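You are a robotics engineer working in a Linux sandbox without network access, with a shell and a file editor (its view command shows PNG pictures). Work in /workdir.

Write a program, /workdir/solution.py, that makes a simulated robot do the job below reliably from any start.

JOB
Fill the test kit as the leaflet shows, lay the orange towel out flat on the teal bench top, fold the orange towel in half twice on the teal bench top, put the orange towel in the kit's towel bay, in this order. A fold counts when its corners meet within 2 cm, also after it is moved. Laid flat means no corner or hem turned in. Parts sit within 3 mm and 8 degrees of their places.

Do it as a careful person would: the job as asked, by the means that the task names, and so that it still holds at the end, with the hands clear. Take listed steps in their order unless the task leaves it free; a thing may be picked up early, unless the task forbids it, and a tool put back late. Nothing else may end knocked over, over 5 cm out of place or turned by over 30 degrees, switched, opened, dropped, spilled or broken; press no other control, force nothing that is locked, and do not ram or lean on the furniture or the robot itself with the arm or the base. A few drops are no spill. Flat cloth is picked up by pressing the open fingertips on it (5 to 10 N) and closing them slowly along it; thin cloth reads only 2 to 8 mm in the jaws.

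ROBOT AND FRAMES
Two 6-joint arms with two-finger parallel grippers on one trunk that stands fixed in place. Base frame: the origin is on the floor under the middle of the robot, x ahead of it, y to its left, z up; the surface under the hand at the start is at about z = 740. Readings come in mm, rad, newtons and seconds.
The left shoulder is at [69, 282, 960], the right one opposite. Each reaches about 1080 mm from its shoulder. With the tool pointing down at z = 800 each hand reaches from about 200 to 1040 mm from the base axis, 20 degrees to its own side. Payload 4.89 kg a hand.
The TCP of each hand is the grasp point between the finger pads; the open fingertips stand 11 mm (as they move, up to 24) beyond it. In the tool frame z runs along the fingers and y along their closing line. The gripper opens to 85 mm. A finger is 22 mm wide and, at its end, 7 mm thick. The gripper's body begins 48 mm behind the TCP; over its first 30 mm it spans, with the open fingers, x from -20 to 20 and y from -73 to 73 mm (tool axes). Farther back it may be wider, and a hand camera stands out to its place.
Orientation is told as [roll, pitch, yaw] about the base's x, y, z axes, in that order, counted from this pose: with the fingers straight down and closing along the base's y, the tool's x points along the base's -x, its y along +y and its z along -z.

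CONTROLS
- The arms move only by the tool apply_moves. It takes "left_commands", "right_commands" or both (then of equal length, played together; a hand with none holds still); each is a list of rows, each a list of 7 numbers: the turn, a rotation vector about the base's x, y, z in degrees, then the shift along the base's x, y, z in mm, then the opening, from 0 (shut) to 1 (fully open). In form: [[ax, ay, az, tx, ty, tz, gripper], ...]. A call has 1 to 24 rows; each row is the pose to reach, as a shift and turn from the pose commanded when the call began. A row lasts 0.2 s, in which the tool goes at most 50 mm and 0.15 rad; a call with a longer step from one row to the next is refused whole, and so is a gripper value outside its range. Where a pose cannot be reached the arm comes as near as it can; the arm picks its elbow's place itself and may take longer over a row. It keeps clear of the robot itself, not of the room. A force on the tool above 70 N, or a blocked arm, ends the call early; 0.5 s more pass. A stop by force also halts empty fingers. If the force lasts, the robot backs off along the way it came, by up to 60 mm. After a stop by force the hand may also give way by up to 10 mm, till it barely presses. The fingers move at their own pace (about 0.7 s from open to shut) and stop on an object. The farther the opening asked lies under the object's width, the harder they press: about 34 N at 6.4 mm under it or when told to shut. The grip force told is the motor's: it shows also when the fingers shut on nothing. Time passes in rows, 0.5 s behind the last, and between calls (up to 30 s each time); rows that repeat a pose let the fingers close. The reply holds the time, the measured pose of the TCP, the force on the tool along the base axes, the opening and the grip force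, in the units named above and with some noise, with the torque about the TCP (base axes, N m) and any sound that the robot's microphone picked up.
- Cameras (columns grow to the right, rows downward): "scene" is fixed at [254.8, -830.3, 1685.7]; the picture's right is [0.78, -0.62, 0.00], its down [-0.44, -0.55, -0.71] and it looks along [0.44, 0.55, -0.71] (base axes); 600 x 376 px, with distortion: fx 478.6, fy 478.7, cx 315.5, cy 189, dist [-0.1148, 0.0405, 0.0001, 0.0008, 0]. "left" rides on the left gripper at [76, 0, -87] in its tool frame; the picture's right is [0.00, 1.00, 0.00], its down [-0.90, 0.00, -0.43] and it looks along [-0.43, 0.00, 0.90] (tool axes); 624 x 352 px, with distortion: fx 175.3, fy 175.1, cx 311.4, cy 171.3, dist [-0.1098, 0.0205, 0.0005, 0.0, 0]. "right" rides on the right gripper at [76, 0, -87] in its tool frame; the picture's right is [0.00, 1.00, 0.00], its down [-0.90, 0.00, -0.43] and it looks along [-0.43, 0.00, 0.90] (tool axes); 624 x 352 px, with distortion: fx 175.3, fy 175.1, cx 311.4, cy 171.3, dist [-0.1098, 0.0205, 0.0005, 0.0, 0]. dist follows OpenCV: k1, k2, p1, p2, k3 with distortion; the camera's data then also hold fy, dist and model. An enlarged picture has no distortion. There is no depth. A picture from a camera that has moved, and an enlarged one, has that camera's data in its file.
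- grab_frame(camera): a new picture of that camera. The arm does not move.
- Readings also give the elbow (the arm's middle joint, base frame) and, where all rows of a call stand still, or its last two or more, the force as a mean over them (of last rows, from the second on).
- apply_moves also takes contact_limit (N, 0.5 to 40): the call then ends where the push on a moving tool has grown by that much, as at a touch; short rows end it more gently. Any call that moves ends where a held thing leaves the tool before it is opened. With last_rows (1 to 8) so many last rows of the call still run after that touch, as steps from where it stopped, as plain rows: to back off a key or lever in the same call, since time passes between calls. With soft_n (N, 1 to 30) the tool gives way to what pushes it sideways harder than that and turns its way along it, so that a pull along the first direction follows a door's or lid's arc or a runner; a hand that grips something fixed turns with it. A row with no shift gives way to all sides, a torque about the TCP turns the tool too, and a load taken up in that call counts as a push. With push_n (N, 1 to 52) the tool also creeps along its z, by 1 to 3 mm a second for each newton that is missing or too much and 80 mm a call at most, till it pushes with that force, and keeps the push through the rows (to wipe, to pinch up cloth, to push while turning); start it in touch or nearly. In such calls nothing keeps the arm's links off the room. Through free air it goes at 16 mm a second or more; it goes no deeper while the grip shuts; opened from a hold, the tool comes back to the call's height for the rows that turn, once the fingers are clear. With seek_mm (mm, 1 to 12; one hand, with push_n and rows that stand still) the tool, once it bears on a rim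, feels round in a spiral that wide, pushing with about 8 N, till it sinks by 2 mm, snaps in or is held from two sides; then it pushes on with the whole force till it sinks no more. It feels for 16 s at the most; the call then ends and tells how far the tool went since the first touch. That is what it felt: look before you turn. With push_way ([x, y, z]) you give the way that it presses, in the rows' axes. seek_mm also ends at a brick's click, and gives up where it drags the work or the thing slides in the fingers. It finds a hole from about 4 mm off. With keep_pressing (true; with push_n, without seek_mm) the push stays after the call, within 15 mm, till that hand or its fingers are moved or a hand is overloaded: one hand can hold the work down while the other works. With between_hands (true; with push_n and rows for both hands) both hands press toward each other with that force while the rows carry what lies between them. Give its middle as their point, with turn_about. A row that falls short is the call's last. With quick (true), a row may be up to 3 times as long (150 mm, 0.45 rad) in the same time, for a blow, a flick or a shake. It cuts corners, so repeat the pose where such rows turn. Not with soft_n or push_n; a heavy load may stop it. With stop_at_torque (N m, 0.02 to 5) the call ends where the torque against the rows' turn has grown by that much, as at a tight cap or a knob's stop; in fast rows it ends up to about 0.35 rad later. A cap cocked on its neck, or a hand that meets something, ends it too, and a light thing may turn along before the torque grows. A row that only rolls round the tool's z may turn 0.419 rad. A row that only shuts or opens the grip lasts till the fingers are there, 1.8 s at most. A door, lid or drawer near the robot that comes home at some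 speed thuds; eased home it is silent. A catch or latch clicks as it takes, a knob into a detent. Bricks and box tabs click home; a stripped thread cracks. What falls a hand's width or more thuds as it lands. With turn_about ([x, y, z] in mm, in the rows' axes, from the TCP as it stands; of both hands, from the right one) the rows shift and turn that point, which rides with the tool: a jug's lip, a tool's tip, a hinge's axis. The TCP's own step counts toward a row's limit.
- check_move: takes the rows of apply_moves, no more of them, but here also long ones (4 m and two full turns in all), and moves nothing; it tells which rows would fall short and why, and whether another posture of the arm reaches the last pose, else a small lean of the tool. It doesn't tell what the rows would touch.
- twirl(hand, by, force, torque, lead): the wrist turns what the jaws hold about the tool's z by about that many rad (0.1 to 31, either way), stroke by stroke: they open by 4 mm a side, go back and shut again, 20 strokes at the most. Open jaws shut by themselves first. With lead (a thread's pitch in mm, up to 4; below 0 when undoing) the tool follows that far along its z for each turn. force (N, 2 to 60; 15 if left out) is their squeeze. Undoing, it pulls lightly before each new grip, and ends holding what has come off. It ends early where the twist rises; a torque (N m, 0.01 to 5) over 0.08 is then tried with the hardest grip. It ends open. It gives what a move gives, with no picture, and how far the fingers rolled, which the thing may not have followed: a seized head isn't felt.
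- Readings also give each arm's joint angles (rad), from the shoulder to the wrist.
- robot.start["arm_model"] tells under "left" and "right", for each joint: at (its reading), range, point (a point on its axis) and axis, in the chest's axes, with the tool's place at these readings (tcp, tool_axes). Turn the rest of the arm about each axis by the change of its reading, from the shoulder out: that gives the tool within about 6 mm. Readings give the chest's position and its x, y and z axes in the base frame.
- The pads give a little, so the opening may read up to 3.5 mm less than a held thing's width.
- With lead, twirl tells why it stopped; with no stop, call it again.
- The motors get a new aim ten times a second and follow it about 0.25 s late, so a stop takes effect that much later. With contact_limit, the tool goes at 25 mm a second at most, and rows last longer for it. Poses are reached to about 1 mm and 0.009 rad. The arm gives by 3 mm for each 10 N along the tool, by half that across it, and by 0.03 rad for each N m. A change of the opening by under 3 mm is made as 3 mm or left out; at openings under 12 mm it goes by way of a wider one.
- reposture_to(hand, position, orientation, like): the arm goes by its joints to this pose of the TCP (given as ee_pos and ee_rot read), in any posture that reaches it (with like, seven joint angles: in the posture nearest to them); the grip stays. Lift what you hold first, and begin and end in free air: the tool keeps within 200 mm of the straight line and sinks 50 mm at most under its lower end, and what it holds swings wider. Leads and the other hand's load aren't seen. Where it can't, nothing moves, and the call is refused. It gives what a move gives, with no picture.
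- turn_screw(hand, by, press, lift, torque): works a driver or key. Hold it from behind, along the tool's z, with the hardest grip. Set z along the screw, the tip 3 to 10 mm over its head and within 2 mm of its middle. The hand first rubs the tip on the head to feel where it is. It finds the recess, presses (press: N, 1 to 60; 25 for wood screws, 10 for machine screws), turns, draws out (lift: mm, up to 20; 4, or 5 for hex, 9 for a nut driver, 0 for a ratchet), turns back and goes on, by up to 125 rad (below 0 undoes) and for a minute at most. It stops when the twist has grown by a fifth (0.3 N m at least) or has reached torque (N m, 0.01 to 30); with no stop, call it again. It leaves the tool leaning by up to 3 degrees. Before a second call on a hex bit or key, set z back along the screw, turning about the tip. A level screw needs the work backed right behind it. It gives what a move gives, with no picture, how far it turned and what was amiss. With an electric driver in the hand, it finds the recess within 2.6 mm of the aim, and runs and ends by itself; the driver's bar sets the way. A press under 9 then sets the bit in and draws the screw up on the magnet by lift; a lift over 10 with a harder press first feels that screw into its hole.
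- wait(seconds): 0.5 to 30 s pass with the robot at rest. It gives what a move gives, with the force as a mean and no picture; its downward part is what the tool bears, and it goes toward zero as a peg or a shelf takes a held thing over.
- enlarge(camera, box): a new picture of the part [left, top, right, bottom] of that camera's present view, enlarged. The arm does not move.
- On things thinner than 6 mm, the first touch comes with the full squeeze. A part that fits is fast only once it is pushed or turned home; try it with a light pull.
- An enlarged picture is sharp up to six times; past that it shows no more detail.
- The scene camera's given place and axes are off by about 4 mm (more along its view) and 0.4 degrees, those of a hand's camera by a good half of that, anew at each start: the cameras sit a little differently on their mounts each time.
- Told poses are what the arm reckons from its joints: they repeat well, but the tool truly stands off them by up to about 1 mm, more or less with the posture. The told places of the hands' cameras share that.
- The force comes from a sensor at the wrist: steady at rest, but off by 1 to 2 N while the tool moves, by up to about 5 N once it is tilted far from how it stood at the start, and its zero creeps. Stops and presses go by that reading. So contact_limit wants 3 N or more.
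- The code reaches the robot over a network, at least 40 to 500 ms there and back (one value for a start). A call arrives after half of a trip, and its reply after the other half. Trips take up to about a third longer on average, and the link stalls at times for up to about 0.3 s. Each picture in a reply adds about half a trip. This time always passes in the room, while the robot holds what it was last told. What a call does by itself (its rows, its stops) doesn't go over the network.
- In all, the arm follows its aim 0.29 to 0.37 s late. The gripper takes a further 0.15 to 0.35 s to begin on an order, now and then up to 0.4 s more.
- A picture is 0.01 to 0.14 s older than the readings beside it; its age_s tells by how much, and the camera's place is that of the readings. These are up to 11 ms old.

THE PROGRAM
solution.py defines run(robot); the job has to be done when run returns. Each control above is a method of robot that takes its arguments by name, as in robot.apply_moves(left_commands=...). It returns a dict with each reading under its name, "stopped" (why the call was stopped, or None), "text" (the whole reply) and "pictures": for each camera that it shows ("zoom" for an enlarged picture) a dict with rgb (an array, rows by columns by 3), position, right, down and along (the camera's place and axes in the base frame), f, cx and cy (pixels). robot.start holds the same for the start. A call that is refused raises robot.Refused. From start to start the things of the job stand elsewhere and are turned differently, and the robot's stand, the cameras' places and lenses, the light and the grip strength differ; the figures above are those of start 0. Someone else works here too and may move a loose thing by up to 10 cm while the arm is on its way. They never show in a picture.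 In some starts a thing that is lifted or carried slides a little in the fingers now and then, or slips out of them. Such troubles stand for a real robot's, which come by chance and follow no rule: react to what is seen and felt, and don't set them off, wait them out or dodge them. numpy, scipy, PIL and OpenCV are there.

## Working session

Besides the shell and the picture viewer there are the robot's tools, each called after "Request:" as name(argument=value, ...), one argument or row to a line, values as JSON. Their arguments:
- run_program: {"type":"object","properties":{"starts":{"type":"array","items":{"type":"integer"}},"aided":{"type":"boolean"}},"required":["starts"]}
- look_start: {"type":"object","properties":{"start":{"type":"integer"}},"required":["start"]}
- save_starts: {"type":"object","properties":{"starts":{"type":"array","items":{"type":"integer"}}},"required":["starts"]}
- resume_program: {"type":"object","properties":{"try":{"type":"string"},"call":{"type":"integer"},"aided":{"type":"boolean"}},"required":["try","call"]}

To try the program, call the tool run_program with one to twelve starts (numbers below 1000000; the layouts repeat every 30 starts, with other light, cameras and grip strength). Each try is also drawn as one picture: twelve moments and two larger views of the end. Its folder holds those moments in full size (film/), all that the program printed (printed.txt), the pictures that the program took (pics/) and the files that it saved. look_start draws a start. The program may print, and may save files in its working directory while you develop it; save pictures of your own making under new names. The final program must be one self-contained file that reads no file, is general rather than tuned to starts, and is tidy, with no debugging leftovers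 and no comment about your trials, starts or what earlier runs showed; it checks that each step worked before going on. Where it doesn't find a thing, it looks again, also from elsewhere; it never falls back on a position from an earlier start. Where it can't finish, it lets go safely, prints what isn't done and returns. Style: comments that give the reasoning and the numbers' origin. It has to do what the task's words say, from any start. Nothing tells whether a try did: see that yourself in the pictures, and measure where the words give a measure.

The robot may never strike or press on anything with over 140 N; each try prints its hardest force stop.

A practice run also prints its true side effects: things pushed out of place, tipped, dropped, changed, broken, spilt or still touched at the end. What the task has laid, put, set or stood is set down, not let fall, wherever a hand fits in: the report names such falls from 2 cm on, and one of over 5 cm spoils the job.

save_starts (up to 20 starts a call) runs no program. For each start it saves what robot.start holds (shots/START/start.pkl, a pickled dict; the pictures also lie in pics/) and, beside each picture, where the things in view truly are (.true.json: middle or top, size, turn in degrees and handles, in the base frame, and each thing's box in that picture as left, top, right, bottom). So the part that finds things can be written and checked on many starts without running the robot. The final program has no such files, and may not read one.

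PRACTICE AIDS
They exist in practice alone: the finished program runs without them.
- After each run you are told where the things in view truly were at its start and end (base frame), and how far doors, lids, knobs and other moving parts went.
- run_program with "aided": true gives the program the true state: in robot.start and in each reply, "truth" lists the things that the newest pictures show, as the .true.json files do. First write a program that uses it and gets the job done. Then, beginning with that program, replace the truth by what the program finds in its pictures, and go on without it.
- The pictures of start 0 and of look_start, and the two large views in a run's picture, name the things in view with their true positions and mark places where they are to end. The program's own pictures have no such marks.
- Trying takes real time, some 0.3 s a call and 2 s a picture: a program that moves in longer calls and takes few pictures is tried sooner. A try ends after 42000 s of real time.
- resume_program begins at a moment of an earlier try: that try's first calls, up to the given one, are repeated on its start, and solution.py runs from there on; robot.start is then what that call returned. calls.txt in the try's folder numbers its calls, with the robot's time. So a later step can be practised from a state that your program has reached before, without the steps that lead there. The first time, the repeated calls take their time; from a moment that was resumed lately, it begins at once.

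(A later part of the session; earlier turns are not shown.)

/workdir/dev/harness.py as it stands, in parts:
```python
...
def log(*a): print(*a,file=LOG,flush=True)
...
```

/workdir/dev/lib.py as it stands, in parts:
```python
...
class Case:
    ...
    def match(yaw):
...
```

Request:
run_program(
  starts=[212,213,214,215,216,217,218,219,220,221,222,223],
  aided=true,
)

```text
start 212: the program ran to its end; ended at 721 s after 342 calls; force stops 0; side effects: none; picture: runs/035_start212/film.png
truly, at the start (base frame, mm): blue test gauge middle [578.0, -77.0, 755.0], turned 122.0 degrees; green test gauge middle [658.0, -162.0, 755.0], turned -70.0 degrees; red test gauge middle [707.0, -71.0, 755.0], turned -17.0 degrees; small test adapter middle [604.0, 123.0, 756.0], turned -89.0 degrees; test coupling middle [493.0, -144.0, 758.0], turned -46.0 degrees; medium test adapter middle [532.0, 9.0, 756.0], turned 16.0 degrees; test coupling middle [629.0, 23.0, 758.0], turned 11.0 degrees; large test adapter middle [432.0, -47.0, 756.0], turned -84.0 degrees; test coupling middle [635.0, 73.0, 758.0], turned 38.0 degrees; orange towel middle [517.0, 266.0, 756.0], its own corners [[581.0, 296.0, 741.0], [634.0, 238.0, 749.0], [456.0, 250.0, 741.0], [427.0, 374.0, 744.0]], 39% lying open; teal bench top top [700.0, -20.0, 740.0], turned -90.0 degrees; kit's towel bay top [622.0, -345.0, 744.0], turned -90.0 degrees; test kit case middle [558.0, -345.0, 754.0], turned -90.0 degrees; test kit leaflet middle [903.0, -209.0, 873.0], turned -87.0 degrees
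truly, at the end (base frame, mm): blue test gauge middle [487.0, -278.0, 767.0], turned -90.0 degrees; green test gauge middle [487.0, -345.0, 767.0], turned -89.0 degrees; red test gauge middle [486.0, -413.0, 767.0], turned -88.0 degrees; small test adapter middle [422.0, -293.0, 768.0], turned -89.0 degrees; test coupling middle [422.0, -393.0, 770.0], turned -46.0 degrees; medium test adapter middle [422.0, -360.0, 768.0], turned 31.0 degrees; test coupling middle [421.0, -327.0, 770.0], turned 11.0 degrees; large test adapter middle [421.0, -426.0, 768.0], turned -90.0 degrees; test coupling middle [422.0, -262.0, 770.0], turned 38.0 degrees; orange towel middle [618.0, -346.0, 748.0], its own corners [[550.0, -280.0, 750.0], [546.0, -275.0, 748.0], [545.0, -278.0, 746.0], [548.0, -283.0, 745.0]], 27% lying open; teal bench top top [700.0, -20.0, 740.0], turned -90.0 degrees; kit's towel bay top [622.0, -345.0, 744.0], turned -90.0 degrees; test kit case middle [558.0, -345.0, 754.0], turned -90.0 degrees; test kit leaflet middle [903.0, -209.0, 873.0], turned -87.0 degrees
tidy_stack True; tidy_stack True; The towel lies folded in its bay.
The kit is full.
kit9@172 0.39 0.65 0.71 0.96b7 W 0.96b4 F1 0.49[p5] P 0.49[p6] F2 0.26[g11] 0.26[g11] D 0.25[g18] D 0.26 0.37 0.50 0.94b9 W W W 0.96b4 F1 0.50[p9] P 0.49[p13] F2 0.25[g11] P 0.26[g11] ST 0.26[g9]

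start 213: the program ran to its end; ended at 932 s after 433 calls; force stops 0; side effects: none; picture: runs/035_start213/film.png
truly, at the start (base frame, mm): blue test gauge middle [688.0, -179.0, 755.0], turned -108.0 degrees; green test gauge middle [569.0, -178.0, 755.0], turned 5.0 degrees; red test gauge middle [601.0, -274.0, 755.0], turned 57.0 degrees; small test adapter middle [809.0, -110.0, 756.0], turned -131.0 degrees; test coupling middle [798.0, -241.0, 758.0], turned 157.0 degrees; medium test adapter middle [470.0, -295.0, 756.0], turned -24.0 degrees; test coupling middle [473.0, -30.0, 758.0], turned -33.0 degrees; large test adapter middle [795.0, -163.0, 756.0], turned -92.0 degrees; test coupling middle [593.0, -27.0, 758.0], turned 95.0 degrees; orange towel middle [568.0, 126.0, 755.0], its own corners [[624.0, 176.0, 741.0], [682.0, 121.0, 765.0], [490.0, 68.0, 741.0], [459.0, 184.0, 741.0]], 40% lying open; teal bench top top [750.0, -120.0, 740.0], turned -90.0 degrees; kit's towel bay top [672.0, -445.0, 744.0], turned -90.0 degrees; test kit case middle [608.0, -445.0, 754.0], turned -90.0 degrees; test kit leaflet middle [963.0, -246.0, 873.0], turned -85.0 degrees
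truly, at the end (base frame, mm): blue test gauge middle [537.0, -378.0, 767.0], turned -90.0 degrees; green test gauge middle [536.0, -445.0, 767.0], turned -87.0 degrees; red test gauge middle [537.0, -514.0, 767.0], turned -87.0 degrees; small test adapter middle [472.0, -394.0, 768.0], turned -151.0 degrees; test coupling middle [471.0, -493.0, 770.0], turned 154.0 degrees; medium test adapter middle [472.0, -461.0, 768.0], turned -31.0 degrees; test coupling middle [472.0, -428.0, 770.0], turned -33.0 degrees; large test adapter middle [472.0, -527.0, 768.0], turned -90.0 degrees; test coupling middle [472.0, -361.0, 770.0], turned 96.0 degrees; orange towel middle [668.0, -443.0, 748.0], its own corners [[596.0, -372.0, 747.0], [597.0, -374.0, 748.0], [600.0, -379.0, 760.0], [600.0, -375.0, 745.0]], 27% lying open; teal bench top top [750.0, -120.0, 740.0], turned -90.0 degrees; kit's towel bay top [672.0, -445.0, 744.0], turned -90.0 degrees; test kit case middle [608.0, -445.0, 754.0], turned -90.0 degrees; test kit leaflet middle [963.0, -246.0, 873.0], turned -85.0 degrees
is_stowed True; is_stowed True; The towel lies folded in its bay.
The kit is full.
kit9@194 0.38 0.53 0.76 0.78 0.67 0.96b14 W W 0.96b14 FLIP 0.73 W 0.74 0.97b6 W 0.97b4 F1 0.50[p13] P 0.49[p14] F2 0.25[g9] P 0.26[g17] ST 0.25[g13] 0.27[g13] D 0.21[g13] D 0.22[g77] D 0.39 0.42 0.91b6 0.96b2 F1 0.50[p10] P 0.50[p21] F2 0.26[g16] P 0.26[g19] ST 0.26[g16]

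start 214: the program ran to its end; ended at 1042 s after 448 calls; force stops 0; side effects: none; picture: runs/035_start214/film.png
truly, at the start (base frame, mm): blue test gauge middle [656.0, -119.0, 755.0], turned 16.0 degrees; green test gauge middle [528.0, -83.0, 755.0], turned -138.0 degrees; red test gauge middle [543.0, 32.0, 755.0], turned 65.0 degrees; small test adapter middle [368.0, -9.0, 756.0], turned 133.0 degrees; test coupling middle [377.0, 61.0, 758.0], turned -124.0 degrees; medium test adapter middle [377.0, -83.0, 756.0], turned 130.0 degrees; test coupling middle [662.0, -31.0, 758.0], turned 139.0 degrees; large test adapter middle [665.0, -196.0, 756.0], turned 72.0 degrees; test coupling middle [440.0, 16.0, 758.0], turned -30.0 degrees; orange towel middle [427.0, 246.0, 753.0], its own corners [[481.0, 307.0, 741.0], [555.0, 262.0, 755.0], [341.0, 159.0, 741.0], [312.0, 299.0, 742.0]], 43% lying open; teal bench top top [600.0, -20.0, 740.0], turned -90.0 degrees; kit's towel bay top [522.0, -345.0, 744.0], turned -90.0 degrees; test kit leaflet middle [813.0, -195.0, 873.0], turned -90.0 degrees; test kit case middle [458.0, -345.0, 754.0], turned -90.0 degrees
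truly, at the end (base frame, mm): blue test gauge middle [388.0, -277.0, 767.0], turned -89.0 degrees; green test gauge middle [387.0, -344.0, 767.0], turned -92.0 degrees; red test gauge middle [388.0, -414.0, 767.0], turned -88.0 degrees; small test adapter middle [323.0, -293.0, 768.0], turned 151.0 degrees; test coupling middle [323.0, -327.0, 770.0], turned -121.0 degrees; medium test adapter middle [323.0, -360.0, 768.0], turned 148.0 degrees; test coupling middle [323.0, -260.0, 770.0], turned 139.0 degrees; large test adapter middle [322.0, -427.0, 768.0], turned 92.0 degrees; test coupling middle [323.0, -392.0, 770.0], turned 19.0 degrees; orange towel middle [520.0, -341.0, 749.0], its own corners [[452.0, -276.0, 765.0], [459.0, -283.0, 745.0], [462.0, -267.0, 760.0], [455.0, -274.0, 762.0]], 28% lying open; teal bench top top [600.0, -20.0, 740.0], turned -90.0 degrees; kit's towel bay top [522.0, -345.0, 744.0], turned -90.0 degrees; test kit case middle [458.0, -345.0, 754.0], turned -90.0 degrees; test kit leaflet middle [813.0, -195.0, 873.0], turned -90.0 degrees
tidy_stack True; tidy_stack True; tidy_stack True; The towel lies folded in its bay.
The kit is full.
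kit9@192 0.41 0.52 0.84 0.95b6 W W 0.96b2 F1 0.50[p6] P 0.49[p14] F2 0.25[g8] 0.25[g8] D 0.47 0.90 0.96b7 W 0.96b4 F1 0.50[p7] P 0.49[p6] F2 0.25[g9] P 0.25[g17] ST 0.26[g13] 0.27[g13] D 0.27 0.72 0.94b17 W 0.95b16 FLIP 0.72 W 0.72 0.95b6 W W 0.96b5 F1 0.49[p26] P 0.49[p26] F2 0.25[g27] P 0.26[g33] ST 0.27[g22]

start 215: the program ran to its end; ended at 997 s after 405 calls; force stops 0; side effects: none; picture: runs/035_start215/film.png
truly, at the start (base frame, mm): blue test gauge middle [538.0, 10.0, 755.0], turned 173.0 degrees; green test gauge middle [493.0, 103.0, 755.0], turned -23.0 degrees; red test gauge middle [685.0, 30.0, 755.0], turned -93.0 degrees; small test adapter middle [793.0, 110.0, 756.0], turned -55.0 degrees; test coupling middle [754.0, -7.0, 758.0], turned -62.0 degrees; medium test adapter middle [649.0, 118.0, 756.0], turned 121.0 degrees; test coupling middle [802.0, 34.0, 758.0], turned 118.0 degrees; large test adapter middle [639.0, -78.0, 756.0], turned -177.0 degrees; test coupling middle [758.0, -87.0, 758.0], turned 155.0 degrees; orange towel middle [639.0, 288.0, 755.0], its own corners [[692.0, 291.0, 741.0], [739.0, 235.0, 742.0], [552.0, 299.0, 741.0], [653.0, 374.0, 741.0]], 31% lying open; teal bench top top [750.0, 30.0, 740.0], turned -90.0 degrees; kit's towel bay top [672.0, -295.0, 744.0], turned -90.0 degrees; test kit case middle [608.0, -295.0, 754.0], turned -90.0 degrees
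truly, at the end (base frame, mm): blue test gauge middle [537.0, -226.0, 767.0], turned -92.0 degrees; green test gauge middle [538.0, -296.0, 767.0], turned -91.0 degrees; red test gauge middle [538.0, -363.0, 767.0], turned -92.0 degrees; small test adapter middle [472.0, -243.0, 768.0], turned -28.0 degrees; test coupling middle [472.0, -276.0, 770.0], turned -60.0 degrees; medium test adapter middle [473.0, -310.0, 768.0], turned 89.0 degrees; test coupling middle [471.0, -210.0, 770.0], turned 118.0 degrees; large test adapter middle [473.0, -377.0, 768.0], turned 151.0 degrees; test coupling middle [473.0, -342.0, 770.0], turned -161.0 degrees; orange towel middle [668.0, -297.0, 748.0], its own corners [[601.0, -228.0, 751.0], [599.0, -230.0, 745.0], [598.0, -227.0, 747.0], [601.0, -225.0, 749.0]], 27% lying open; teal bench top top [750.0, 30.0, 740.0], turned -90.0 degrees; kit's towel bay top [672.0, -295.0, 744.0], turned -90.0 degrees; test kit case middle [608.0, -295.0, 754.0], turned -90.0 degrees; test kit leaflet middle [956.0, -96.0, 873.0], turned -87.0 degrees
is_stowed True; is_stowed True; The towel lies folded in its bay.
The kit is full.
kit9@206 0.30 0.57 0.92b24 W 0.94b11 FLIP 0.73 0.73 0.95b7 W W 0.95b5 F1 0.50[p5] P 0.50[p5] F2 0.26[g6] P 0.26[g11] ST 0.26[g7] 0.27[g7] D 0.39 0.42 0.75 0.95b19 W 0.96b18 FLIP 0.74 W 0.73 0.95b7 W W 0.96b5 F1 0.50[p7] P 0.50[p8] F2 0.26[g10] P 0.26[g22] ST 0.26[g7]

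start 216: the program ran to its end; ended at 1475 s after 593 calls; force stops 0; side effects: none; picture: runs/035_start216/film.png
truly, at the start (base frame, mm): blue test gauge middle [443.0, 20.0, 755.0], turned -28.0 degrees; green test gauge middle [623.0, -169.0, 755.0], turned 123.0 degrees; red test gauge middle [363.0, -100.0, 755.0], turned -56.0 degrees; small test adapter middle [368.0, 0.0, 756.0], turned -1.0 degrees; test coupling middle [647.0, 52.0, 758.0], turned -92.0 degrees; medium test adapter middle [568.0, 85.0, 756.0], turned 58.0 degrees; test coupling middle [531.0, -78.0, 758.0], turned 7.0 degrees; large test adapter middle [527.0, -170.0, 756.0], turned 35.0 degrees; test coupling middle [588.0, -104.0, 758.0], turned -122.0 degrees; orange towel middle [457.0, 250.0, 759.0], its own corners [[507.0, 277.0, 741.0], [552.0, 219.0, 774.0], [363.0, 202.0, 741.0], [435.0, 330.0, 776.0]], 29% lying open; teal bench top top [650.0, -20.0, 740.0], turned -90.0 degrees; kit's towel bay top [572.0, -345.0, 744.0], turned -90.0 degrees; test kit leaflet middle [847.0, -227.0, 873.0], turned -88.0 degrees; test kit case middle [508.0, -345.0, 754.0], turned -90.0 degrees
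truly, at the end (base frame, mm): blue test gauge middle [437.0, -278.0, 767.0], turned -90.0 degrees; green test gauge middle [437.0, -346.0, 767.0], turned -91.0 degrees; red test gauge middle [437.0, -413.0, 767.0], turned -92.0 degrees; small test adapter middle [372.0, -292.0, 768.0], turned 30.0 degrees; test coupling middle [373.0, -261.0, 770.0], turned -99.0 degrees; medium test adapter middle [372.0, -359.0, 768.0], turned 85.0 degrees; test coupling middle [372.0, -393.0, 770.0], turned 47.0 degrees; large test adapter middle [372.0, -427.0, 768.0], turned 30.0 degrees; test coupling middle [372.0, -327.0, 770.0], turned -120.0 degrees; orange towel middle [568.0, -351.0, 748.0], its own corners [[502.0, -287.0, 766.0], [500.0, -282.0, 745.0], [500.0, -280.0, 747.0], [519.0, -297.0, 748.0]], 27% lying open; teal bench top top [650.0, -20.0, 740.0], turned -90.0 degrees; kit's towel bay top [572.0, -345.0, 744.0], turned -90.0 degrees; test kit case middle [508.0, -345.0, 754.0], turned -90.0 degrees; test kit leaflet middle [847.0, -227.0, 873.0], turned -88.0 degrees
tidy_stack True; tidy_stack True; tidy_stack True; The towel lies folded in its bay.
The kit is full.
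kit9@278 0.28 0.48 0.73 0.78 0.90 0.95b27 W 0.96b27 FLIP 0.77 0.77 0.97b4 F1 0.50 P 0.50[p48] F2 0.25[g48] W 0.25[g24] 0.25[g24] D 0.38 0.94b18 W 0.95b5 F1 0.49[p19] P 0.49[p21] F2 0.25[g18] P 0.26[g20] ST 0.25[g21] 0.27[g21] D 0.45 0.47 0.83 0.87 0.95b20 W 0.96b19 FLIP 0.72 W 0.73 0.95b13 W 0.96b9 W W 0.96b8 F1 0.50[p29] 0.50 0.94b14 W 0.95b7 F1 0.50[p28] P 0.50[p40] F2 0.26[g29] P 0.26[g26] ST 0.26[g27]

start 217: the program ran to its end; ended at 900 s after 383 calls; force stops 0; side effects: none; picture: runs/035_start217/film.png
truly, at the start (base frame, mm): blue test gauge middle [627.0, 0.0, 755.0], turned 179.0 degrees; green test gauge middle [728.0, 89.0, 755.0], turned 164.0 degrees; red test gauge middle [489.0, 105.0, 755.0], turned 92.0 degrees; small test adapter middle [430.0, 124.0, 756.0], turned 85.0 degrees; test coupling middle [722.0, 29.0, 758.0], turned -23.0 degrees; medium test adapter middle [604.0, 115.0, 756.0], turned 15.0 degrees; test coupling middle [601.0, 68.0, 758.0], turned -26.0 degrees; large test adapter middle [414.0, -106.0, 756.0], turned 156.0 degrees; test coupling middle [518.0, 46.0, 758.0], turned 64.0 degrees; orange towel middle [524.0, 271.0, 756.0], its own corners [[575.0, 297.0, 741.0], [634.0, 261.0, 754.0], [441.0, 216.0, 741.0], [484.0, 356.0, 755.0]], 32% lying open; teal bench top top [700.0, 30.0, 740.0], turned -90.0 degrees; kit's towel bay top [622.0, -295.0, 744.0], turned -90.0 degrees; test kit case middle [558.0, -295.0, 754.0], turned -90.0 degrees; test kit leaflet middle [902.0, -118.0, 873.0], turned -88.0 degrees
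truly, at the end (base frame, mm): blue test gauge middle [488.0, -235.0, 767.0], turned -90.0 degrees; green test gauge middle [486.0, -302.0, 767.0], turned -93.0 degrees; red test gauge middle [486.0, -370.0, 767.0], turned -89.0 degrees; small test adapter middle [422.0, -249.0, 768.0], turned 91.0 degrees; test coupling middle [423.0, -218.0, 770.0], turned -24.0 degrees; medium test adapter middle [421.0, -317.0, 768.0], turned 30.0 degrees; test coupling middle [422.0, -284.0, 770.0], turned -27.0 degrees; large test adapter middle [421.0, -384.0, 768.0], turned 150.0 degrees; test coupling middle [422.0, -350.0, 770.0], turned 64.0 degrees; orange towel middle [619.0, -298.0, 748.0], its own corners [[552.0, -228.0, 745.0], [550.0, -239.0, 750.0], [551.0, -226.0, 748.0], [550.0, -226.0, 747.0]], 27% lying open; teal bench top top [700.0, 30.0, 740.0], turned -90.0 degrees; kit's towel bay top [622.0, -304.0, 744.0], turned -91.0 degrees; test kit case middle [558.0, -304.0, 754.0], turned -91.0 degrees; test kit leaflet middle [902.0, -118.0, 873.0], turned -88.0 degrees
is_stowed True; is_stowed True; The towel lies folded in its bay.
The kit is full.
kit9@189 0.32 0.55 0.78 0.70 0.96b4 F1 0.49[p9] P 0.49[p8] F2 0.25[g10] P 0.25[g18] ST 0.25[g13] 0.27[g13] D 0.29 0.66 0.75 0.75 0.71 0.74 0.96b5 W 0.95b5 F1 0.49[p7] P 0.49[p8] F2 0.25[g12] P 0.25[g18] ST 0.25[g13]

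start 218: the program ran to its end; ended at 652 s after 318 calls; force stops 0; side effects: none; picture: runs/035_start218/film.png
truly, at the start (base frame, mm): blue test gauge middle [482.0, 67.0, 755.0], turned 17.0 degrees; green test gauge middle [659.0, -4.0, 755.0], turned -89.0 degrees; red test gauge middle [677.0, -151.0, 755.0], turned 83.0 degrees; small test adapter middle [826.0, -16.0, 756.0], turned 130.0 degrees; test coupling middle [483.0, -79.0, 758.0], turned -13.0 degrees; medium test adapter middle [805.0, -203.0, 756.0], turned -34.0 degrees; test coupling middle [574.0, 47.0, 758.0], turned -122.0 degrees; large test adapter middle [665.0, 105.0, 756.0], turned 4.0 degrees; test coupling middle [756.0, -137.0, 758.0], turned -154.0 degrees; orange towel middle [557.0, 245.0, 753.0], its own corners [[611.0, 255.0, 741.0], [658.0, 204.0, 743.0], [467.0, 221.0, 741.0], [535.0, 322.0, 747.0]], 33% lying open; teal bench top top [750.0, -20.0, 740.0], turned -90.0 degrees; kit's towel bay top [672.0, -345.0, 744.0], turned -90.0 degrees; test kit case middle [608.0, -345.0, 754.0], turned -90.0 degrees
truly, at the end (base frame, mm): blue test gauge middle [536.0, -277.0, 767.0], turned -88.0 degrees; green test gauge middle [536.0, -345.0, 767.0], turned -91.0 degrees; red test gauge middle [536.0, -413.0, 767.0], turned -89.0 degrees; small test adapter middle [471.0, -293.0, 768.0], turned 149.0 degrees; test coupling middle [472.0, -393.0, 770.0], turned 40.0 degrees; medium test adapter middle [472.0, -360.0, 768.0], turned -30.0 degrees; test coupling middle [472.0, -261.0, 770.0], turned -122.0 degrees; large test adapter middle [472.0, -428.0, 768.0], turned 30.0 degrees; test coupling middle [473.0, -327.0, 770.0], turned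 -152.0 degrees; orange towel middle [669.0, -344.0, 748.0], its own corners [[599.0, -276.0, 745.0], [607.0, -273.0, 745.0], [599.0, -282.0, 750.0], [598.0, -272.0, 746.0]], 27% lying open; teal bench top top [750.0, -20.0, 740.0], turned -90.0 degrees; kit's towel bay top [672.0, -345.0, 744.0], turned -90.0 degrees; test kit case middle [608.0, -345.0, 754.0], turned -90.0 degrees; test kit leaflet middle [968.0, -160.0, 873.0], turned -92.0 degrees
tidy_stack True; tidy_stack True; The towel lies folded in its bay.
The kit is full.
kit9@175 0.33 0.63 0.86 0.94b10 W W 0.96b5 F1 0.49[p7] P 0.48[p7] F2 0.25[g12] 0.25[g12] 0.27[g73] 0.25 0.54 0.96b4 F1 0.49[p21] P 0.48[p17] F2 0.25[g12] P 0.26[g21] ST 0.26[g13]

start 219: the program ran to its end; ended at 1278 s after 556 calls; force stops 0; side effects: none; picture: runs/035_start219/film.png
truly, at the start (base frame, mm): blue test gauge middle [586.0, -121.0, 755.0], turned -35.0 degrees; green test gauge middle [571.0, 12.0, 755.0], turned 15.0 degrees; red test gauge middle [691.0, -105.0, 755.0], turned -44.0 degrees; small test adapter middle [705.0, 8.0, 756.0], turned 56.0 degrees; test coupling middle [659.0, -252.0, 758.0], turned -150.0 degrees; medium test adapter middle [500.0, -74.0, 756.0], turned -52.0 degrees; test coupling middle [784.0, -225.0, 758.0], turned 83.0 degrees; large test adapter middle [497.0, -10.0, 756.0], turned -95.0 degrees; test coupling middle [591.0, -203.0, 758.0], turned -119.0 degrees; orange towel middle [577.0, 217.0, 757.0], its own corners [[630.0, 221.0, 741.0], [674.0, 156.0, 748.0], [469.0, 214.0, 741.0], [553.0, 301.0, 755.0]], 31% lying open; teal bench top top [750.0, -70.0, 740.0], turned -90.0 degrees; kit's towel bay top [672.0, -395.0, 744.0], turned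 -90.0 degrees; test kit case middle [608.0, -395.0, 754.0], turned -90.0 degrees; test kit leaflet middle [952.0, -152.0, 873.0], turned -86.0 degrees
truly, at the end (base frame, mm): blue test gauge middle [536.0, -327.0, 767.0], turned -90.0 degrees; green test gauge middle [536.0, -395.0, 767.0], turned -89.0 degrees; red test gauge middle [536.0, -463.0, 767.0], turned -90.0 degrees; small test adapter middle [471.0, -342.0, 768.0], turned 90.0 degrees; test coupling middle [471.0, -443.0, 770.0], turned -147.0 degrees; medium test adapter middle [471.0, -410.0, 768.0], turned -31.0 degrees; test coupling middle [472.0, -310.0, 770.0], turned 83.0 degrees; large test adapter middle [471.0, -478.0, 768.0], turned -91.0 degrees; test coupling middle [472.0, -377.0, 770.0], turned -117.0 degrees; orange towel middle [670.0, -389.0, 748.0], its own corners [[601.0, -318.0, 748.0], [601.0, -330.0, 750.0], [605.0, -321.0, 745.0], [601.0, -319.0, 746.0]], 27% lying open; teal bench top top [750.0, -70.0, 740.0], turned -90.0 degrees; kit's towel bay top [672.0, -395.0, 744.0], turned -90.0 degrees; test kit case middle [608.0, -395.0, 754.0], turned -90.0 degrees; test kit leaflet middle [952.0, -152.0, 873.0], turned -86.0 degrees
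is_stowed True; is_stowed False; is_stowed True; The towel lies folded in its bay.
The kit is full.
kit9@196 0.31 0.62 0.96b6 W 0.95b5 F1 0.49[p10] P 0.49[p10] F2 0.26[g14] P 0.26[g20] ST 0.26[g13] 0.27[g13] D 0.40 0.72 0.95b18 W 0.96b17 FLIP 0.73 W 0.72 0.87 0.98b4 F1 0.50[p28] 0.50 0.95b8 W W 0.96b7 F1 0.50[p33] P 0.50[p25] F2 0.26[g27] P 0.26[g33] ST 0.25[g31] 0.26[g31] D 0.25 0.31 0.78 0.92b36 W 0.93b36 FLIP 0.72 W 0.72 0.95b7 W W 0.95b6 F1 0.50[p8] P 0.49[p8] F2 0.25[g13] P 0.25[g14] ST 0.25[g12]

start 220: the program ran to its end; ended at 577 s after 289 calls; force stops 0; side effects: none; picture: runs/035_start220/film.png
truly, at the start (base frame, mm): blue test gauge middle [739.0, -122.0, 755.0], turned -118.0 degrees; green test gauge middle [754.0, 15.0, 755.0], turned 158.0 degrees; red test gauge middle [649.0, -86.0, 755.0], turned -151.0 degrees; small test adapter middle [582.0, -103.0, 756.0], turned 155.0 degrees; test coupling middle [479.0, -111.0, 758.0], turned 87.0 degrees; medium test adapter middle [523.0, -85.0, 756.0], turned 139.0 degrees; test coupling middle [476.0, -151.0, 758.0], turned -84.0 degrees; large test adapter middle [570.0, -164.0, 756.0], turned 73.0 degrees; test coupling middle [493.0, -195.0, 758.0], turned 14.0 degrees; orange towel middle [588.0, 197.0, 754.0], its own corners [[641.0, 210.0, 741.0], [693.0, 154.0, 745.0], [493.0, 188.0, 741.0], [575.0, 273.0, 745.0]], 33% lying open; teal bench top top [750.0, -20.0, 740.0], turned -90.0 degrees; kit's towel bay top [672.0, -345.0, 744.0], turned -90.0 degrees; test kit case middle [608.0, -345.0, 754.0], turned -90.0 degrees; test kit leaflet middle [944.0, -231.0, 873.0], turned -83.0 degrees
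truly, at the end (base frame, mm): blue test gauge middle [536.0, -277.0, 767.0], turned -91.0 degrees; green test gauge middle [537.0, -344.0, 767.0], turned -88.0 degrees; red test gauge middle [538.0, -412.0, 767.0], turned -90.0 degrees; small test adapter middle [473.0, -293.0, 768.0], turned 148.0 degrees; test coupling middle [471.0, -261.0, 770.0], turned 87.0 degrees; medium test adapter middle [472.0, -360.0, 768.0], turned 149.0 degrees; test coupling middle [472.0, -328.0, 770.0], turned -84.0 degrees; large test adapter middle [473.0, -428.0, 768.0], turned 89.0 degrees; test coupling middle [471.0, -393.0, 770.0], turned 14.0 degrees; orange towel middle [670.0, -343.0, 748.0], its own corners [[607.0, -277.0, 750.0], [603.0, -270.0, 748.0], [594.0, -276.0, 747.0], [597.0, -278.0, 746.0]], 27% lying open; teal bench top top [750.0, -20.0, 740.0], turned -90.0 degrees; kit's towel bay top [672.0, -345.0, 744.0], turned -90.0 degrees; test kit case middle [608.0, -345.0, 754.0], turned -90.0 degrees; test kit leaflet middle [944.0, -231.0, 873.0], turned -83.0 degrees
tidy_stack True; tidy_stack True; The towel lies folded in its bay.
The kit is full.
kit9@167 0.32 0.66 0.95b7 W W 0.94b6 F1 0.49[p10] P 0.48[p10] F2 0.25[g11] 0.25[g11] D 0.39 0.46 0.96b4 F1 0.48[p7] P 0.47[p13] F2 0.25[g15] P 0.25[g19] ST 0.26[g13]

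start 221: the program ran to its end; ended at 1259 s after 490 calls; force stops 0; side effects: none; picture: runs/035_start221/film.png
truly, at the start (base frame, mm): blue test gauge middle [337.0, -27.0, 755.0], turned -151.0 degrees; green test gauge middle [566.0, -119.0, 755.0], turned -114.0 degrees; red test gauge middle [481.0, 24.0, 755.0], turned 85.0 degrees; small test adapter middle [571.0, -254.0, 756.0], turned -44.0 degrees; test coupling middle [591.0, -52.0, 758.0], turned -157.0 degrees; medium test adapter middle [331.0, -148.0, 756.0], turned 15.0 degrees; test coupling middle [445.0, -95.0, 758.0], turned -14.0 degrees; large test adapter middle [515.0, -247.0, 756.0], turned 86.0 degrees; test coupling middle [495.0, -134.0, 758.0], turned -37.0 degrees; orange towel middle [402.0, 125.0, 758.0], its own corners [[458.0, 141.0, 741.0], [507.0, 86.0, 765.0], [302.0, 96.0, 741.0], [382.0, 212.0, 765.0]], 31% lying open; teal bench top top [600.0, -70.0, 740.0], turned -90.0 degrees; kit's towel bay top [522.0, -395.0, 744.0], turned -90.0 degrees; test kit case middle [458.0, -395.0, 754.0], turned -90.0 degrees; test kit leaflet middle [764.0, -44.0, 873.0], turned -93.0 degrees
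truly, at the end (base frame, mm): blue test gauge middle [387.0, -326.0, 767.0], turned -91.0 degrees; green test gauge middle [388.0, -394.0, 767.0], turned -90.0 degrees; red test gauge middle [388.0, -462.0, 767.0], turned -87.0 degrees; small test adapter middle [322.0, -343.0, 768.0], turned -28.0 degrees; test coupling middle [322.0, -311.0, 770.0], turned -158.0 degrees; medium test adapter middle [323.0, -410.0, 768.0], turned 28.0 degrees; test coupling middle [322.0, -376.0, 770.0], turned -12.0 degrees; large test adapter middle [322.0, -476.0, 768.0], turned 92.0 degrees; test coupling middle [323.0, -442.0, 770.0], turned -31.0 degrees; orange towel middle [437.0, -66.0, 743.0], its own corners [[322.0, -229.0, 741.0], [298.0, 34.0, 741.0], [496.0, 87.0, 753.0], [526.0, -171.0, 777.0]], 82% lying open; teal bench top top [600.0, -70.0, 740.0], turned -90.0 degrees; kit's towel bay top [522.0, -395.0, 744.0], turned -90.0 degrees; test kit leaflet middle [764.0, -44.0, 873.0], turned -93.0 degrees; test kit case middle [458.0, -395.0, 754.0], turned -90.0 degrees
Not done: the towel is not stowed. What stopped the work: the towel does not lie flat.
The kit is full.
kit9@186 0.29 0.63 0.95b18 W 0.96b16 FLIP 0.72 W 0.72 0.97b11 W W 0.97b10 W W 0.95b5 F1 0.49 P 0.49 F2 0.25[g69] W 0.25[g45] 0.25[g45] D 0.28 0.33 0.40 0.29 0.46 0.46 0.76 0.92b24 W W 0.94b12 FLIP 0.72 0.72 0.96b15 W 0.96b16 FLIP 0.72 W 0.73 0.90 0.90 0.96b17 W 0.96b14 FLIP 0.78 0.78 0.79

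start 222: the program ran to its end; ended at 1276 s after 519 calls; force stops 0; side effects: none; picture: runs/035_start222/film.png
truly, at the start (base frame, mm): blue test gauge middle [579.0, -103.0, 755.0], turned -78.0 degrees; green test gauge middle [646.0, -204.0, 755.0], turned -47.0 degrees; red test gauge middle [555.0, -189.0, 755.0], turned -6.0 degrees; small test adapter middle [697.0, -76.0, 756.0], turned 151.0 degrees; test coupling middle [453.0, -97.0, 758.0], turned 21.0 degrees; medium test adapter middle [562.0, -300.0, 756.0], turned -107.0 degrees; test coupling middle [480.0, -211.0, 758.0], turned 95.0 degrees; large test adapter middle [612.0, -289.0, 756.0], turned -92.0 degrees; test coupling middle [388.0, -155.0, 758.0], turned 120.0 degrees; orange towel middle [509.0, 97.0, 755.0], its own corners [[558.0, 114.0, 741.0], [613.0, 55.0, 743.0], [409.0, 82.0, 741.0], [513.0, 177.0, 746.0]], 32% lying open; teal bench top top [700.0, -120.0, 740.0], turned -90.0 degrees; kit's towel bay top [622.0, -445.0, 744.0], turned -90.0 degrees; test kit case middle [558.0, -445.0, 754.0], turned -90.0 degrees; test kit leaflet middle [894.0, -338.0, 873.0], turned -80.0 degrees
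truly, at the end (base frame, mm): blue test gauge middle [487.0, -378.0, 767.0], turned -92.0 degrees; green test gauge middle [487.0, -446.0, 767.0], turned -88.0 degrees; red test gauge middle [487.0, -514.0, 767.0], turned -88.0 degrees; small test adapter middle [422.0, -393.0, 768.0], turned 151.0 degrees; test coupling middle [422.0, -362.0, 770.0], turned 21.0 degrees; medium test adapter middle [421.0, -461.0, 768.0], turned -87.0 degrees; test coupling middle [422.0, -494.0, 770.0], turned 95.0 degrees; large test adapter middle [421.0, -527.0, 768.0], turned -89.0 degrees; test coupling middle [422.0, -428.0, 770.0], turned 117.0 degrees; orange towel middle [617.0, -444.0, 748.0], its own corners [[553.0, -378.0, 760.0], [550.0, -369.0, 746.0], [547.0, -374.0, 746.0], [549.0, -378.0, 745.0]], 27% lying open; teal bench top top [700.0, -120.0, 740.0], turned -90.0 degrees; kit's towel bay top [622.0, -445.0, 744.0], turned -90.0 degrees; test kit case middle [558.0, -445.0, 754.0], turned -90.0 degrees; test kit leaflet middle [894.0, -338.0, 873.0], turned -80.0 degrees
tidy_stack True; tidy_stack True; tidy_stack True; The towel lies folded in its bay.
The kit is full.
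kit9@263 0.31 0.65 0.95b6 W 0.95b3 F1 0.49[p8] P 0.48[p9] F2 0.25[g10] 0.25[g10] D 0.41 0.43 0.44 0.70 0.89 0.96b18 W 0.96b16 FLIP 0.77 0.77 0.94b8 W 0.95b4 F1 0.49[p28] P 0.48[p24] F2 0.25[g28] P 0.25[g36] ST 0.25[g27] 0.27[g27] D 0.30 0.40 0.69 0.95b10 W W W 0.96b9 W W 0.96b7 F1 0.49[p29] P 0.49[p28] F2 0.25[g32] P 0.25[g35] ST 0.26[g17]

start 223: the program ran to its end; ended at 843 s after 393 calls; force stops 0; side effects: none; picture: runs/035_start223/film.png
truly, at the start (base frame, mm): blue test gauge middle [505.0, -143.0, 755.0], turned -114.0 degrees; green test gauge middle [393.0, -1.0, 755.0], turned 79.0 degrees; red test gauge middle [665.0, -7.0, 755.0], turned 11.0 degrees; small test adapter middle [465.0, -61.0, 756.0], turned -81.0 degrees; test coupling middle [398.0, -63.0, 758.0], turned -6.0 degrees; medium test adapter middle [460.0, -4.0, 756.0], turned -167.0 degrees; test coupling middle [607.0, -107.0, 758.0], turned 122.0 degrees; large test adapter middle [409.0, -241.0, 756.0], turned -155.0 degrees; test coupling middle [524.0, -250.0, 758.0], turned -102.0 degrees; orange towel middle [494.0, 166.0, 757.0], its own corners [[534.0, 209.0, 741.0], [609.0, 166.0, 750.0], [422.0, 135.0, 741.0], [432.0, 255.0, 741.0]], 30% lying open; teal bench top top [650.0, -70.0, 740.0], turned -90.0 degrees; kit's towel bay top [572.0, -395.0, 744.0], turned -90.0 degrees; test kit case middle [508.0, -395.0, 754.0], turned -90.0 degrees; test kit leaflet middle [839.0, -52.0, 873.0], turned -90.0 degrees
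truly, at the end (base frame, mm): blue test gauge middle [438.0, -326.0, 767.0], turned -88.0 degrees; green test gauge middle [437.0, -395.0, 767.0], turned -91.0 degrees; red test gauge middle [437.0, -463.0, 767.0], turned -89.0 degrees; small test adapter middle [371.0, -342.0, 768.0], turned -89.0 degrees; test coupling middle [373.0, -377.0, 770.0], turned 2.0 degrees; medium test adapter middle [373.0, -409.0, 768.0], turned -151.0 degrees; test coupling middle [373.0, -310.0, 770.0], turned 123.0 degrees; large test adapter middle [372.0, -476.0, 768.0], turned -150.0 degrees; test coupling middle [373.0, -443.0, 770.0], turned -150.0 degrees; orange towel middle [572.0, -390.0, 749.0], its own corners [[518.0, -313.0, 745.0], [501.0, -317.0, 746.0], [503.0, -313.0, 748.0], [499.0, -336.0, 749.0]], 27% lying open; teal bench top top [650.0, -70.0, 740.0], turned -90.0 degrees; kit's towel bay top [572.0, -395.0, 744.0], turned -90.0 degrees; test kit case middle [508.0, -395.0, 754.0], turned -90.0 degrees
is_stowed True; is_stowed True; The towel lies folded in its bay.
The kit is full.
kit9@309 0.29 0.60 0.82 0.95b5 F1 0.49[p7] P 0.48[p8] F2 0.25[g8] P 0.26[g18] ST 0.26[g9] 0.27[g9] D 0.21[g10] D 0.58 0.75 0.95b5 F1 0.49[p17] P 0.48[p17] F2 0.25[g21] P 0.26[g27] ST 0.26[g30]
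```

Request:
resume_program(
  try="033_start205",
  call=263,
  aided=true,
)

```text
start 205: the program ran to its end; ended at 961 s after 164 calls; force stops 0; side effects: none; picture: runs/036_start205/film.png
truly, at the start (base frame, mm): blue test gauge middle [516.0, -34.0, 755.0], turned -99.0 degrees; green test gauge middle [421.0, 14.0, 755.0], turned 86.0 degrees; red test gauge middle [625.0, -67.0, 755.0], turned -142.0 degrees; small test adapter middle [692.0, -116.0, 756.0], turned 11.0 degrees; test coupling middle [432.0, -48.0, 758.0], turned 21.0 degrees; medium test adapter middle [554.0, -136.0, 756.0], turned 21.0 degrees; test coupling middle [724.0, -60.0, 758.0], turned 123.0 degrees; large test adapter middle [669.0, 67.0, 756.0], turned 102.0 degrees; test coupling middle [722.0, -198.0, 758.0], turned 52.0 degrees; orange towel middle [523.0, 238.0, 757.0], its own corners [[567.0, 284.0, 741.0], [630.0, 237.0, 770.0], [461.0, 193.0, 741.0], [480.0, 314.0, 744.0]], 30% lying open; teal bench top top [650.0, -20.0, 740.0], turned -90.0 degrees; kit's towel bay top [572.0, -345.0, 744.0], turned -90.0 degrees; test kit case middle [508.0, -345.0, 754.0], turned -90.0 degrees; test kit leaflet middle [865.0, -103.0, 873.0], turned -92.0 degrees
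truly, at the end (base frame, mm): blue test gauge middle [438.0, -276.0, 767.0], turned -92.0 degrees; green test gauge middle [438.0, -345.0, 767.0], turned -89.0 degrees; red test gauge middle [438.0, -413.0, 767.0], turned -93.0 degrees; small test adapter middle [372.0, -292.0, 768.0], turned 31.0 degrees; test coupling middle [372.0, -393.0, 770.0], turned 22.0 degrees; medium test adapter middle [373.0, -360.0, 768.0], turned 29.0 degrees; test coupling middle [373.0, -261.0, 770.0], turned 122.0 degrees; large test adapter middle [372.0, -427.0, 768.0], turned 91.0 degrees; test coupling middle [373.0, -326.0, 770.0], turned 50.0 degrees; orange towel middle [570.0, -343.0, 748.0], its own corners [[504.0, -275.0, 755.0], [537.0, -312.0, 745.0], [500.0, -272.0, 745.0], [503.0, -273.0, 747.0]], 27% lying open; teal bench top top [650.0, -20.0, 740.0], turned -90.0 degrees; kit's towel bay top [572.0, -345.0, 744.0], turned -90.0 degrees; test kit case middle [508.0, -345.0, 754.0], turned -90.0 degrees; test kit leaflet middle [865.0, -103.0, 873.0], turned -92.0 degrees
tidy True [[507.0, 299.0, 743.0], [497.0, 314.0, 767.0], [505.0, 304.0, 741.0], [511.0, 304.0, 743.0]]
The towel lies folded in its bay.
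The kit is full.
kit9@557 0.25[g53] W 0.25[g30] P 0.26[g41] ST 0.25[g34] 0.27[g34] D 0.31 0.40 0.76 0.94b7 W 0.94b5 F1 0.49 P 0.49 F2 0.25[g55] P 0.25[g52] ST 0.25[g54]
```

```bash
cd /workdir
cat > dev/t50.py <<'E'
"""corner heights and shortfalls at each observation"""
import sys,re,numpy as np
for run in sys.argv[1:]:
    print(run); ev=[]
    L=open(f'runs/{run}/log.txt').read().split('\n'); C=None; t=0
    for l in L:
        m=re.match(r'\s+#\d+ t([\d.]+)',l)
        if m: t=float(m[1])
        m=re.match(r'\s+#\d+ pic(\d+) \w+ (\[\[.*\]\])',l)
        if m: C=np.array(eval(m[2])); n=m[1]
        m=re.match(r'(spread|drag|wipe_corner|first_fold|slide|second_fold|stow) (?!->)',l)
        if m: ev.append(m[1][:6]+(l[l.rindex(')')+1:][:3] if m[1]=='wipe_corner' else ''))
        m=re.match(r"observe -> \('S', ([\d.]+).*'Q', (\[.*?\]), (\[.*?\])",l)
        if m and C is not None:
            if float(m[1])>.9 or any(e.startswith(('first','slide','secon','stow')) for e in ev):
                d=[int(np.linalg.norm(C[k,:2]-C[(k+1)%4,:2])) for k in range(4)]
                print(f'  t{t:.0f} p{n}',*ev,m[1],'z',(C[:,2]-741).tolist(),'d',d,'b',m[3] if float(m[1])>.9 else ''); ev=[]
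            else: ev.append(f'({m[1][1:4]} z{(C[:,2]-741).tolist()})'.replace(' ','')) if float(m[1])>.68 else None
E
python3 dev/t50.py 035_start216 035_start221 036_start205 | cut -c1-230
```

```text
035_start216
  t478 p50 spread spread (.73z[0,0,0,0]) spread (.78z[0,0,0,0]) spread (.9z[0,0,9,0]) spread 0.949 z [0, 0, 2, 0] d [287, 291, 258, 261] b [2.2, 5.0, 27.5, 6.1]
  t492 p51 wipe_c 2  0.959 z [0, 0, 1, 0] d [289, 292, 262, 263] b [1.9, 3.8, 27.5, 5.7]
  t576 p54 spread (.76z[2,1,0,20]) (.76z[2,1,0,20]) spread 0.966 z [6, 9, 0, 18] d [287, 292, 289, 290] b [2.9, 3.6, 0.9, 3.3]
  t617 p55 first_ 0.498 z [0, 12, 0, 0] d [5, 293, 52, 261] b 
  t634 p56 second slide 0.499 z [0, 12, -15, 0] d [5, 287, 46, 260] b 
  t762 p62 wipe_c 1  drag spread 0.936 z [0, 9, 0, 26] d [287, 294, 273, 261] b [0.8, 5.2, 18.3, 3.6]
  t776 p63 wipe_c 2  0.948 z [0, 9, 0, 20] d [286, 292, 290, 286] b [0.4, 4.9, 0.5, 2.7]
  t807 p64 first_ 0.492 z [3, 0, 3, 21] d [2, 296, 7, 288] b 
  t823 p65 second slide 0.488 z [-5, -18, 2, 22] d [8, 286, 7, 287] b 
  t872 p69 stow slide 0.259 z [-1, 15, -4, -1] d [7, 5, 4, 5] b 
  t1101 p77 drag spread spread (.83z[0,1,0,0]) spread (.87z[0,0,5,0]) spread 0.953 z [0, 0, 1, 0] d [295, 292, 269, 271] b [4.1, 19.9, 4.4, 1.8]
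  t1115 p78 wipe_c 1  0.963 z [0, 0, 3, 0] d [293, 292, 275, 273] b [2.6, 18.8, 3.1, 1.4]
  t1216 p81 spread (.72z[2,1,0,16]) wipe_c 3  (.72z[2,1,0,21]) spread 0.955 z [7, 2, 0, 22] d [289, 290, 274, 279] b [13.0, 4.7, 3.6, 3.4]
  t1229 p82 wipe_c 0  0.957 z [7, 2, 0, 22] d [289, 290, 278, 282] b [9.2, 5.0, 2.7, 3.9]
  t1252 p83 wipe_c 0  wipe_c 1  0.961 z [7, 2, 0, 21] d [288, 295, 283, 284] b [2.3, 3.1, 4.1, 7.6]
  t1288 p84 first_ 0.497 z [0, 3, 0, 0] d [5, 294, 29, 276] b 
  t1322 p86 spread 0.944 z [4, 0, 0, 16] d [289, 291, 265, 275] b [2.1, 14.2, 7.1, 0.4]
  t1334 p87 wipe_c 1  0.954 z [4, 0, 0, 22] d [291, 289, 282, 285] b [1.4, 5.5, 6.9, 1.3]
  t1369 p88 first_ 0.497 z [0, 0, 1, 24] d [297, 2, 281, 15] b 
  t1385 p89 second slide 0.5 z [-17, 0, 1, 22] d [288, 2, 284, 7] b 
  t1434 p93 stow slide 0.261 z [8, -16, -11, 1] d [9, 2, 20, 23] b 
035_start221
  t280 p38 spread spread 0.95 z [0, 0, 2, 1] d [268, 264, 291, 294] b [2.0, 5.2, 17.8, 4.3]
  t294 p39 wipe_c 2  0.961 z [0, 0, 2, 1] d [277, 272, 292, 294] b [2.0, 3.5, 15.8, 3.4]
  t389 p42 spread (.71z[0,16,9,2]) wipe_c 0  (.72z[0,17,9,2]) spread 0.966 z [0, 17, 0, 0] d [278, 281, 290, 293] b [3.4, 4.6, 6.6, 10.6]
  t412 p43 wipe_c 2  wipe_c 3  0.97 z [0, 17, 0, 0] d [280, 284, 294, 295] b [9.6, 4.4, 5.1, 2.3]
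  t434 p44 wipe_c 0  wipe_c 2  0.948 z [0, 13, -15, 0] d [287, 285, 290, 296] b [1.2, 4.6, 1.8, 5.1]
  t475 p45 first_ 0.492 z [0, 0, 0, 1] d [67, 259, 6, 296] b 
  t492 p46 second slide 0.492 z [-14, 1, 0, 2] d [64, 258, 6, 291] b 
  t841 p58 wipe_c 2  drag spread spread spread spread spread spread (.75z[5,10,17,0]) spread 0.919 z [2, 14, 11, 0] d [255, 263, 287, 260] b [24.0, 7.5, 18.0, 3.2]
  t862 p59 wipe_c 0  wipe_c 2  0.939 z [2, 25, 11, 0] d [271, 278, 286, 287] b [12.0, 6.0, 2.4, 1.2]
  t953 p62 spread (.71z[0,0,2,2]) (.71z[0,0,2,2]) spread 0.964 z [0, 0, 6, 0] d [276, 276, 287, 295] b [14.6, 4.1, 4.5, 3.4]
  t967 p63 wipe_c 0  0.965 z [0, 0, 6, 0] d [275, 275, 286, 295] b [16.3, 3.8, 4.2, 3.6]
  t1143 p68 spread (.71z[0,15,5,2]) wipe_c 1  (.73z[0,17,6,2]) spread (.89z[0,18,3,1]) spread (.89z[1,18,5,0]) spread 0.956 z [1, 18, 4, 0] d [275, 274, 292, 292] b [0.4, 2.4, 17.3, 4.2]
  t1157 p69 wipe_c 2  0.96 z [1, 19, 3, 0] d [275, 276, 294, 294] b [0.6, 2.3, 14.2, 4.5]
036_start205
  t609 p8 wipe_c 1  stow slide 0.257 z [-7, 26, -14, -6] d [15, 8, 7, 6] b 
  t821 p19 drag spread spread (.76z[8,21,25,7]) spread 0.937 z [4, 21, 1, 2] d [285, 283, 290, 291] b [4.2, 2.1, 4.6, 6.9]
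  t834 p20 wipe_c 3  0.941 z [4, 18, 2, 2] d [288, 291, 290, 293] b [2.6, 4.6, 0.7, 3.1]
  t862 p21 first_ 0.493 z [0, 0, 1, 5] d [260, 54, 292, 8] b 
  t877 p22 second slide 0.49 z [-20, 0, 1, 3] d [246, 54, 294, 9] b 
  t923 p26 stow slide 0.253 z [3, 0, -14, -9] d [51, 49, 2, 5] b 
```

```bash
cd /workdir && cat > dev/t51.py <<'E'
"""first attempts: near-flat states, up to the first fold"""
import sys,re,glob,numpy as np
for run in sorted(sum([glob.glob(f'runs/{r}_*') for r in sys.argv[1:]],[])):
    L=open(f'{run}/log.txt').read().split('\n'); C=None; out=[]; worst=0; done=False; last=None
    for l in L:
        m=re.match(r'\s+#\d+ pic(\d+) \w+ (\[\[.*\]\])',l)
        if m: C=np.array(eval(m[2])); n=m[1]
        m=re.match(r'(spread|drag|wipe_corner|first_fold) (?!->)',l)
        if m: out.append(m[1][0].upper()); last=m[1]
        m=re.match(r"observe -> \('S', ([\d.]+).*'Q', (\[.*?\]), (\[.*?\])",l)
        if m and C is not None:
            z=(C[:,2]-741)
            if last=='first_fold': 
                d=lambda i,j:np.linalg.norm(C[i]-C[j]); p=min(max(d(0,1),d(2,3)),max(d(0,3),d(1,2)))
                out.append(f'p{p:.0f} z{z.tolist()}'.replace(', ',',')); worst=max(worst,p-8); break
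            if float(m[1])>.9:
                d=np.array([np.linalg.norm(C[k,:2]-C[(k+1)%4,:2]) for k in range(4)]); short=291-np.maximum(d,np.roll(d,1))
                mid=C[:,:2].mean(0); tags=[f"c{k}{'FN'[int(C[k,0]<mid[0])]}{'LR'[int(C[k,1]<mid[1])]}s{short[k]:.0f}z{z[k]}" for k in range(4) if short[k]>8 or z[k]>8]
                out.append('['+' '.join(tags)+f']p{n}'*bool(tags)+']'*(not tags)); worst=max(worst,short.max(),z.max())
    if worst>11: print(run[5:].replace('start',''),*out)
    else: print(run[5:].replace('start',''),end=' ok; ')
E
python3 dev/t51.py 027 029 030 031 035 | sed -E 's/([0-9_]+ ok; )+//' | cut -c1-330;  python3 dev/t51.py 027 029 030 031 035 | grep -o 'ok;' | wc -l
```

```text
027_122 S S S S [c3FLs28z0]p45 S [c3FRs28z0]p46 S [c3NRs31z0]p47 S [c3NLs29z0]p48 S [c3FLs30z0]p49 S [c3FLs32z0]p50 S S [c3NRs29z0]p52 S S [c3FLs29z0]p54 S
027_126 S S S [c1NLs17z0 c2FLs10z16]p41 S [] F p6 z[0,0,4,0]
029_143 S S [c0FRs31z0]p47 S [] F p6 z[1,0,1,1]
029_161 S S S S S [c2FRs-0z11]p43 F p22 z[0,4,11,0]
030_157 S S S S S S [c1FRs-1z15]p46 W W [c1FRs-3z14]p47 F p17 z[1,15,0,0]
031_122 S S S S S S [c0NRs9z0 c1NLs45z0 c2FLs8z14 c3FRs8z12]p51 S [c1FLs32z0 c3NRs4z12]p52 W [c1FLs30z0 c3NRs2z12]p53 S W S [c0FRs7z14 c1FLs-0z11]p56 W [c0FRs7z15 c1FLs-0z11]p57 W [c0FRs7z15 c1FLs-0z11]p58 S [] W [] W [] F p6 z[0,4,4,2]
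031_175 S S S S S [c1FLs-0z12 c2FRs-2z9]p43 W [c1FLs-3z11 c2FRs-1z9]p44 F p15 z[0,13,9,0]
031_62 S S [c3NLs17z0]p38 W [c3NLs13z0]p39 S S S [c3NLs-1z10]p43 S [c3FLs-1z10]p44 W [c3FLs-1z10]p45 W [c3FLs-0z10]p46 S [c3FLs-2z9]p47 F p10 z[4,0,1,13]
035_213 S S S S S [c1NLs18z0]p44 W W [c1NLs15z0]p45 S W S [c1FRs3z14]p48 W [c1FRs-1z14]p49 F p13 z[3,15,4,0]
035_215 S S [c0FLs45z5]p38 W [] S S [] W W [] F p5 z[3,1,0,0]
035_216 S S S S S [c3FRs29z0]p50 W [c3FRs28z0]p51 S S [c1FRs-2z9 c3NLs1z18]p54 F p52 z[0,12,0,0]
035_221 S S [c1FRs22z0]p38 W [c1FRs14z0]p39 S W S [c1NLs10z17]p42 W W [c1NLs6z17]p43 W W [c1NLs4z13]p44 F p67 z[0,0,0,1]
48
```

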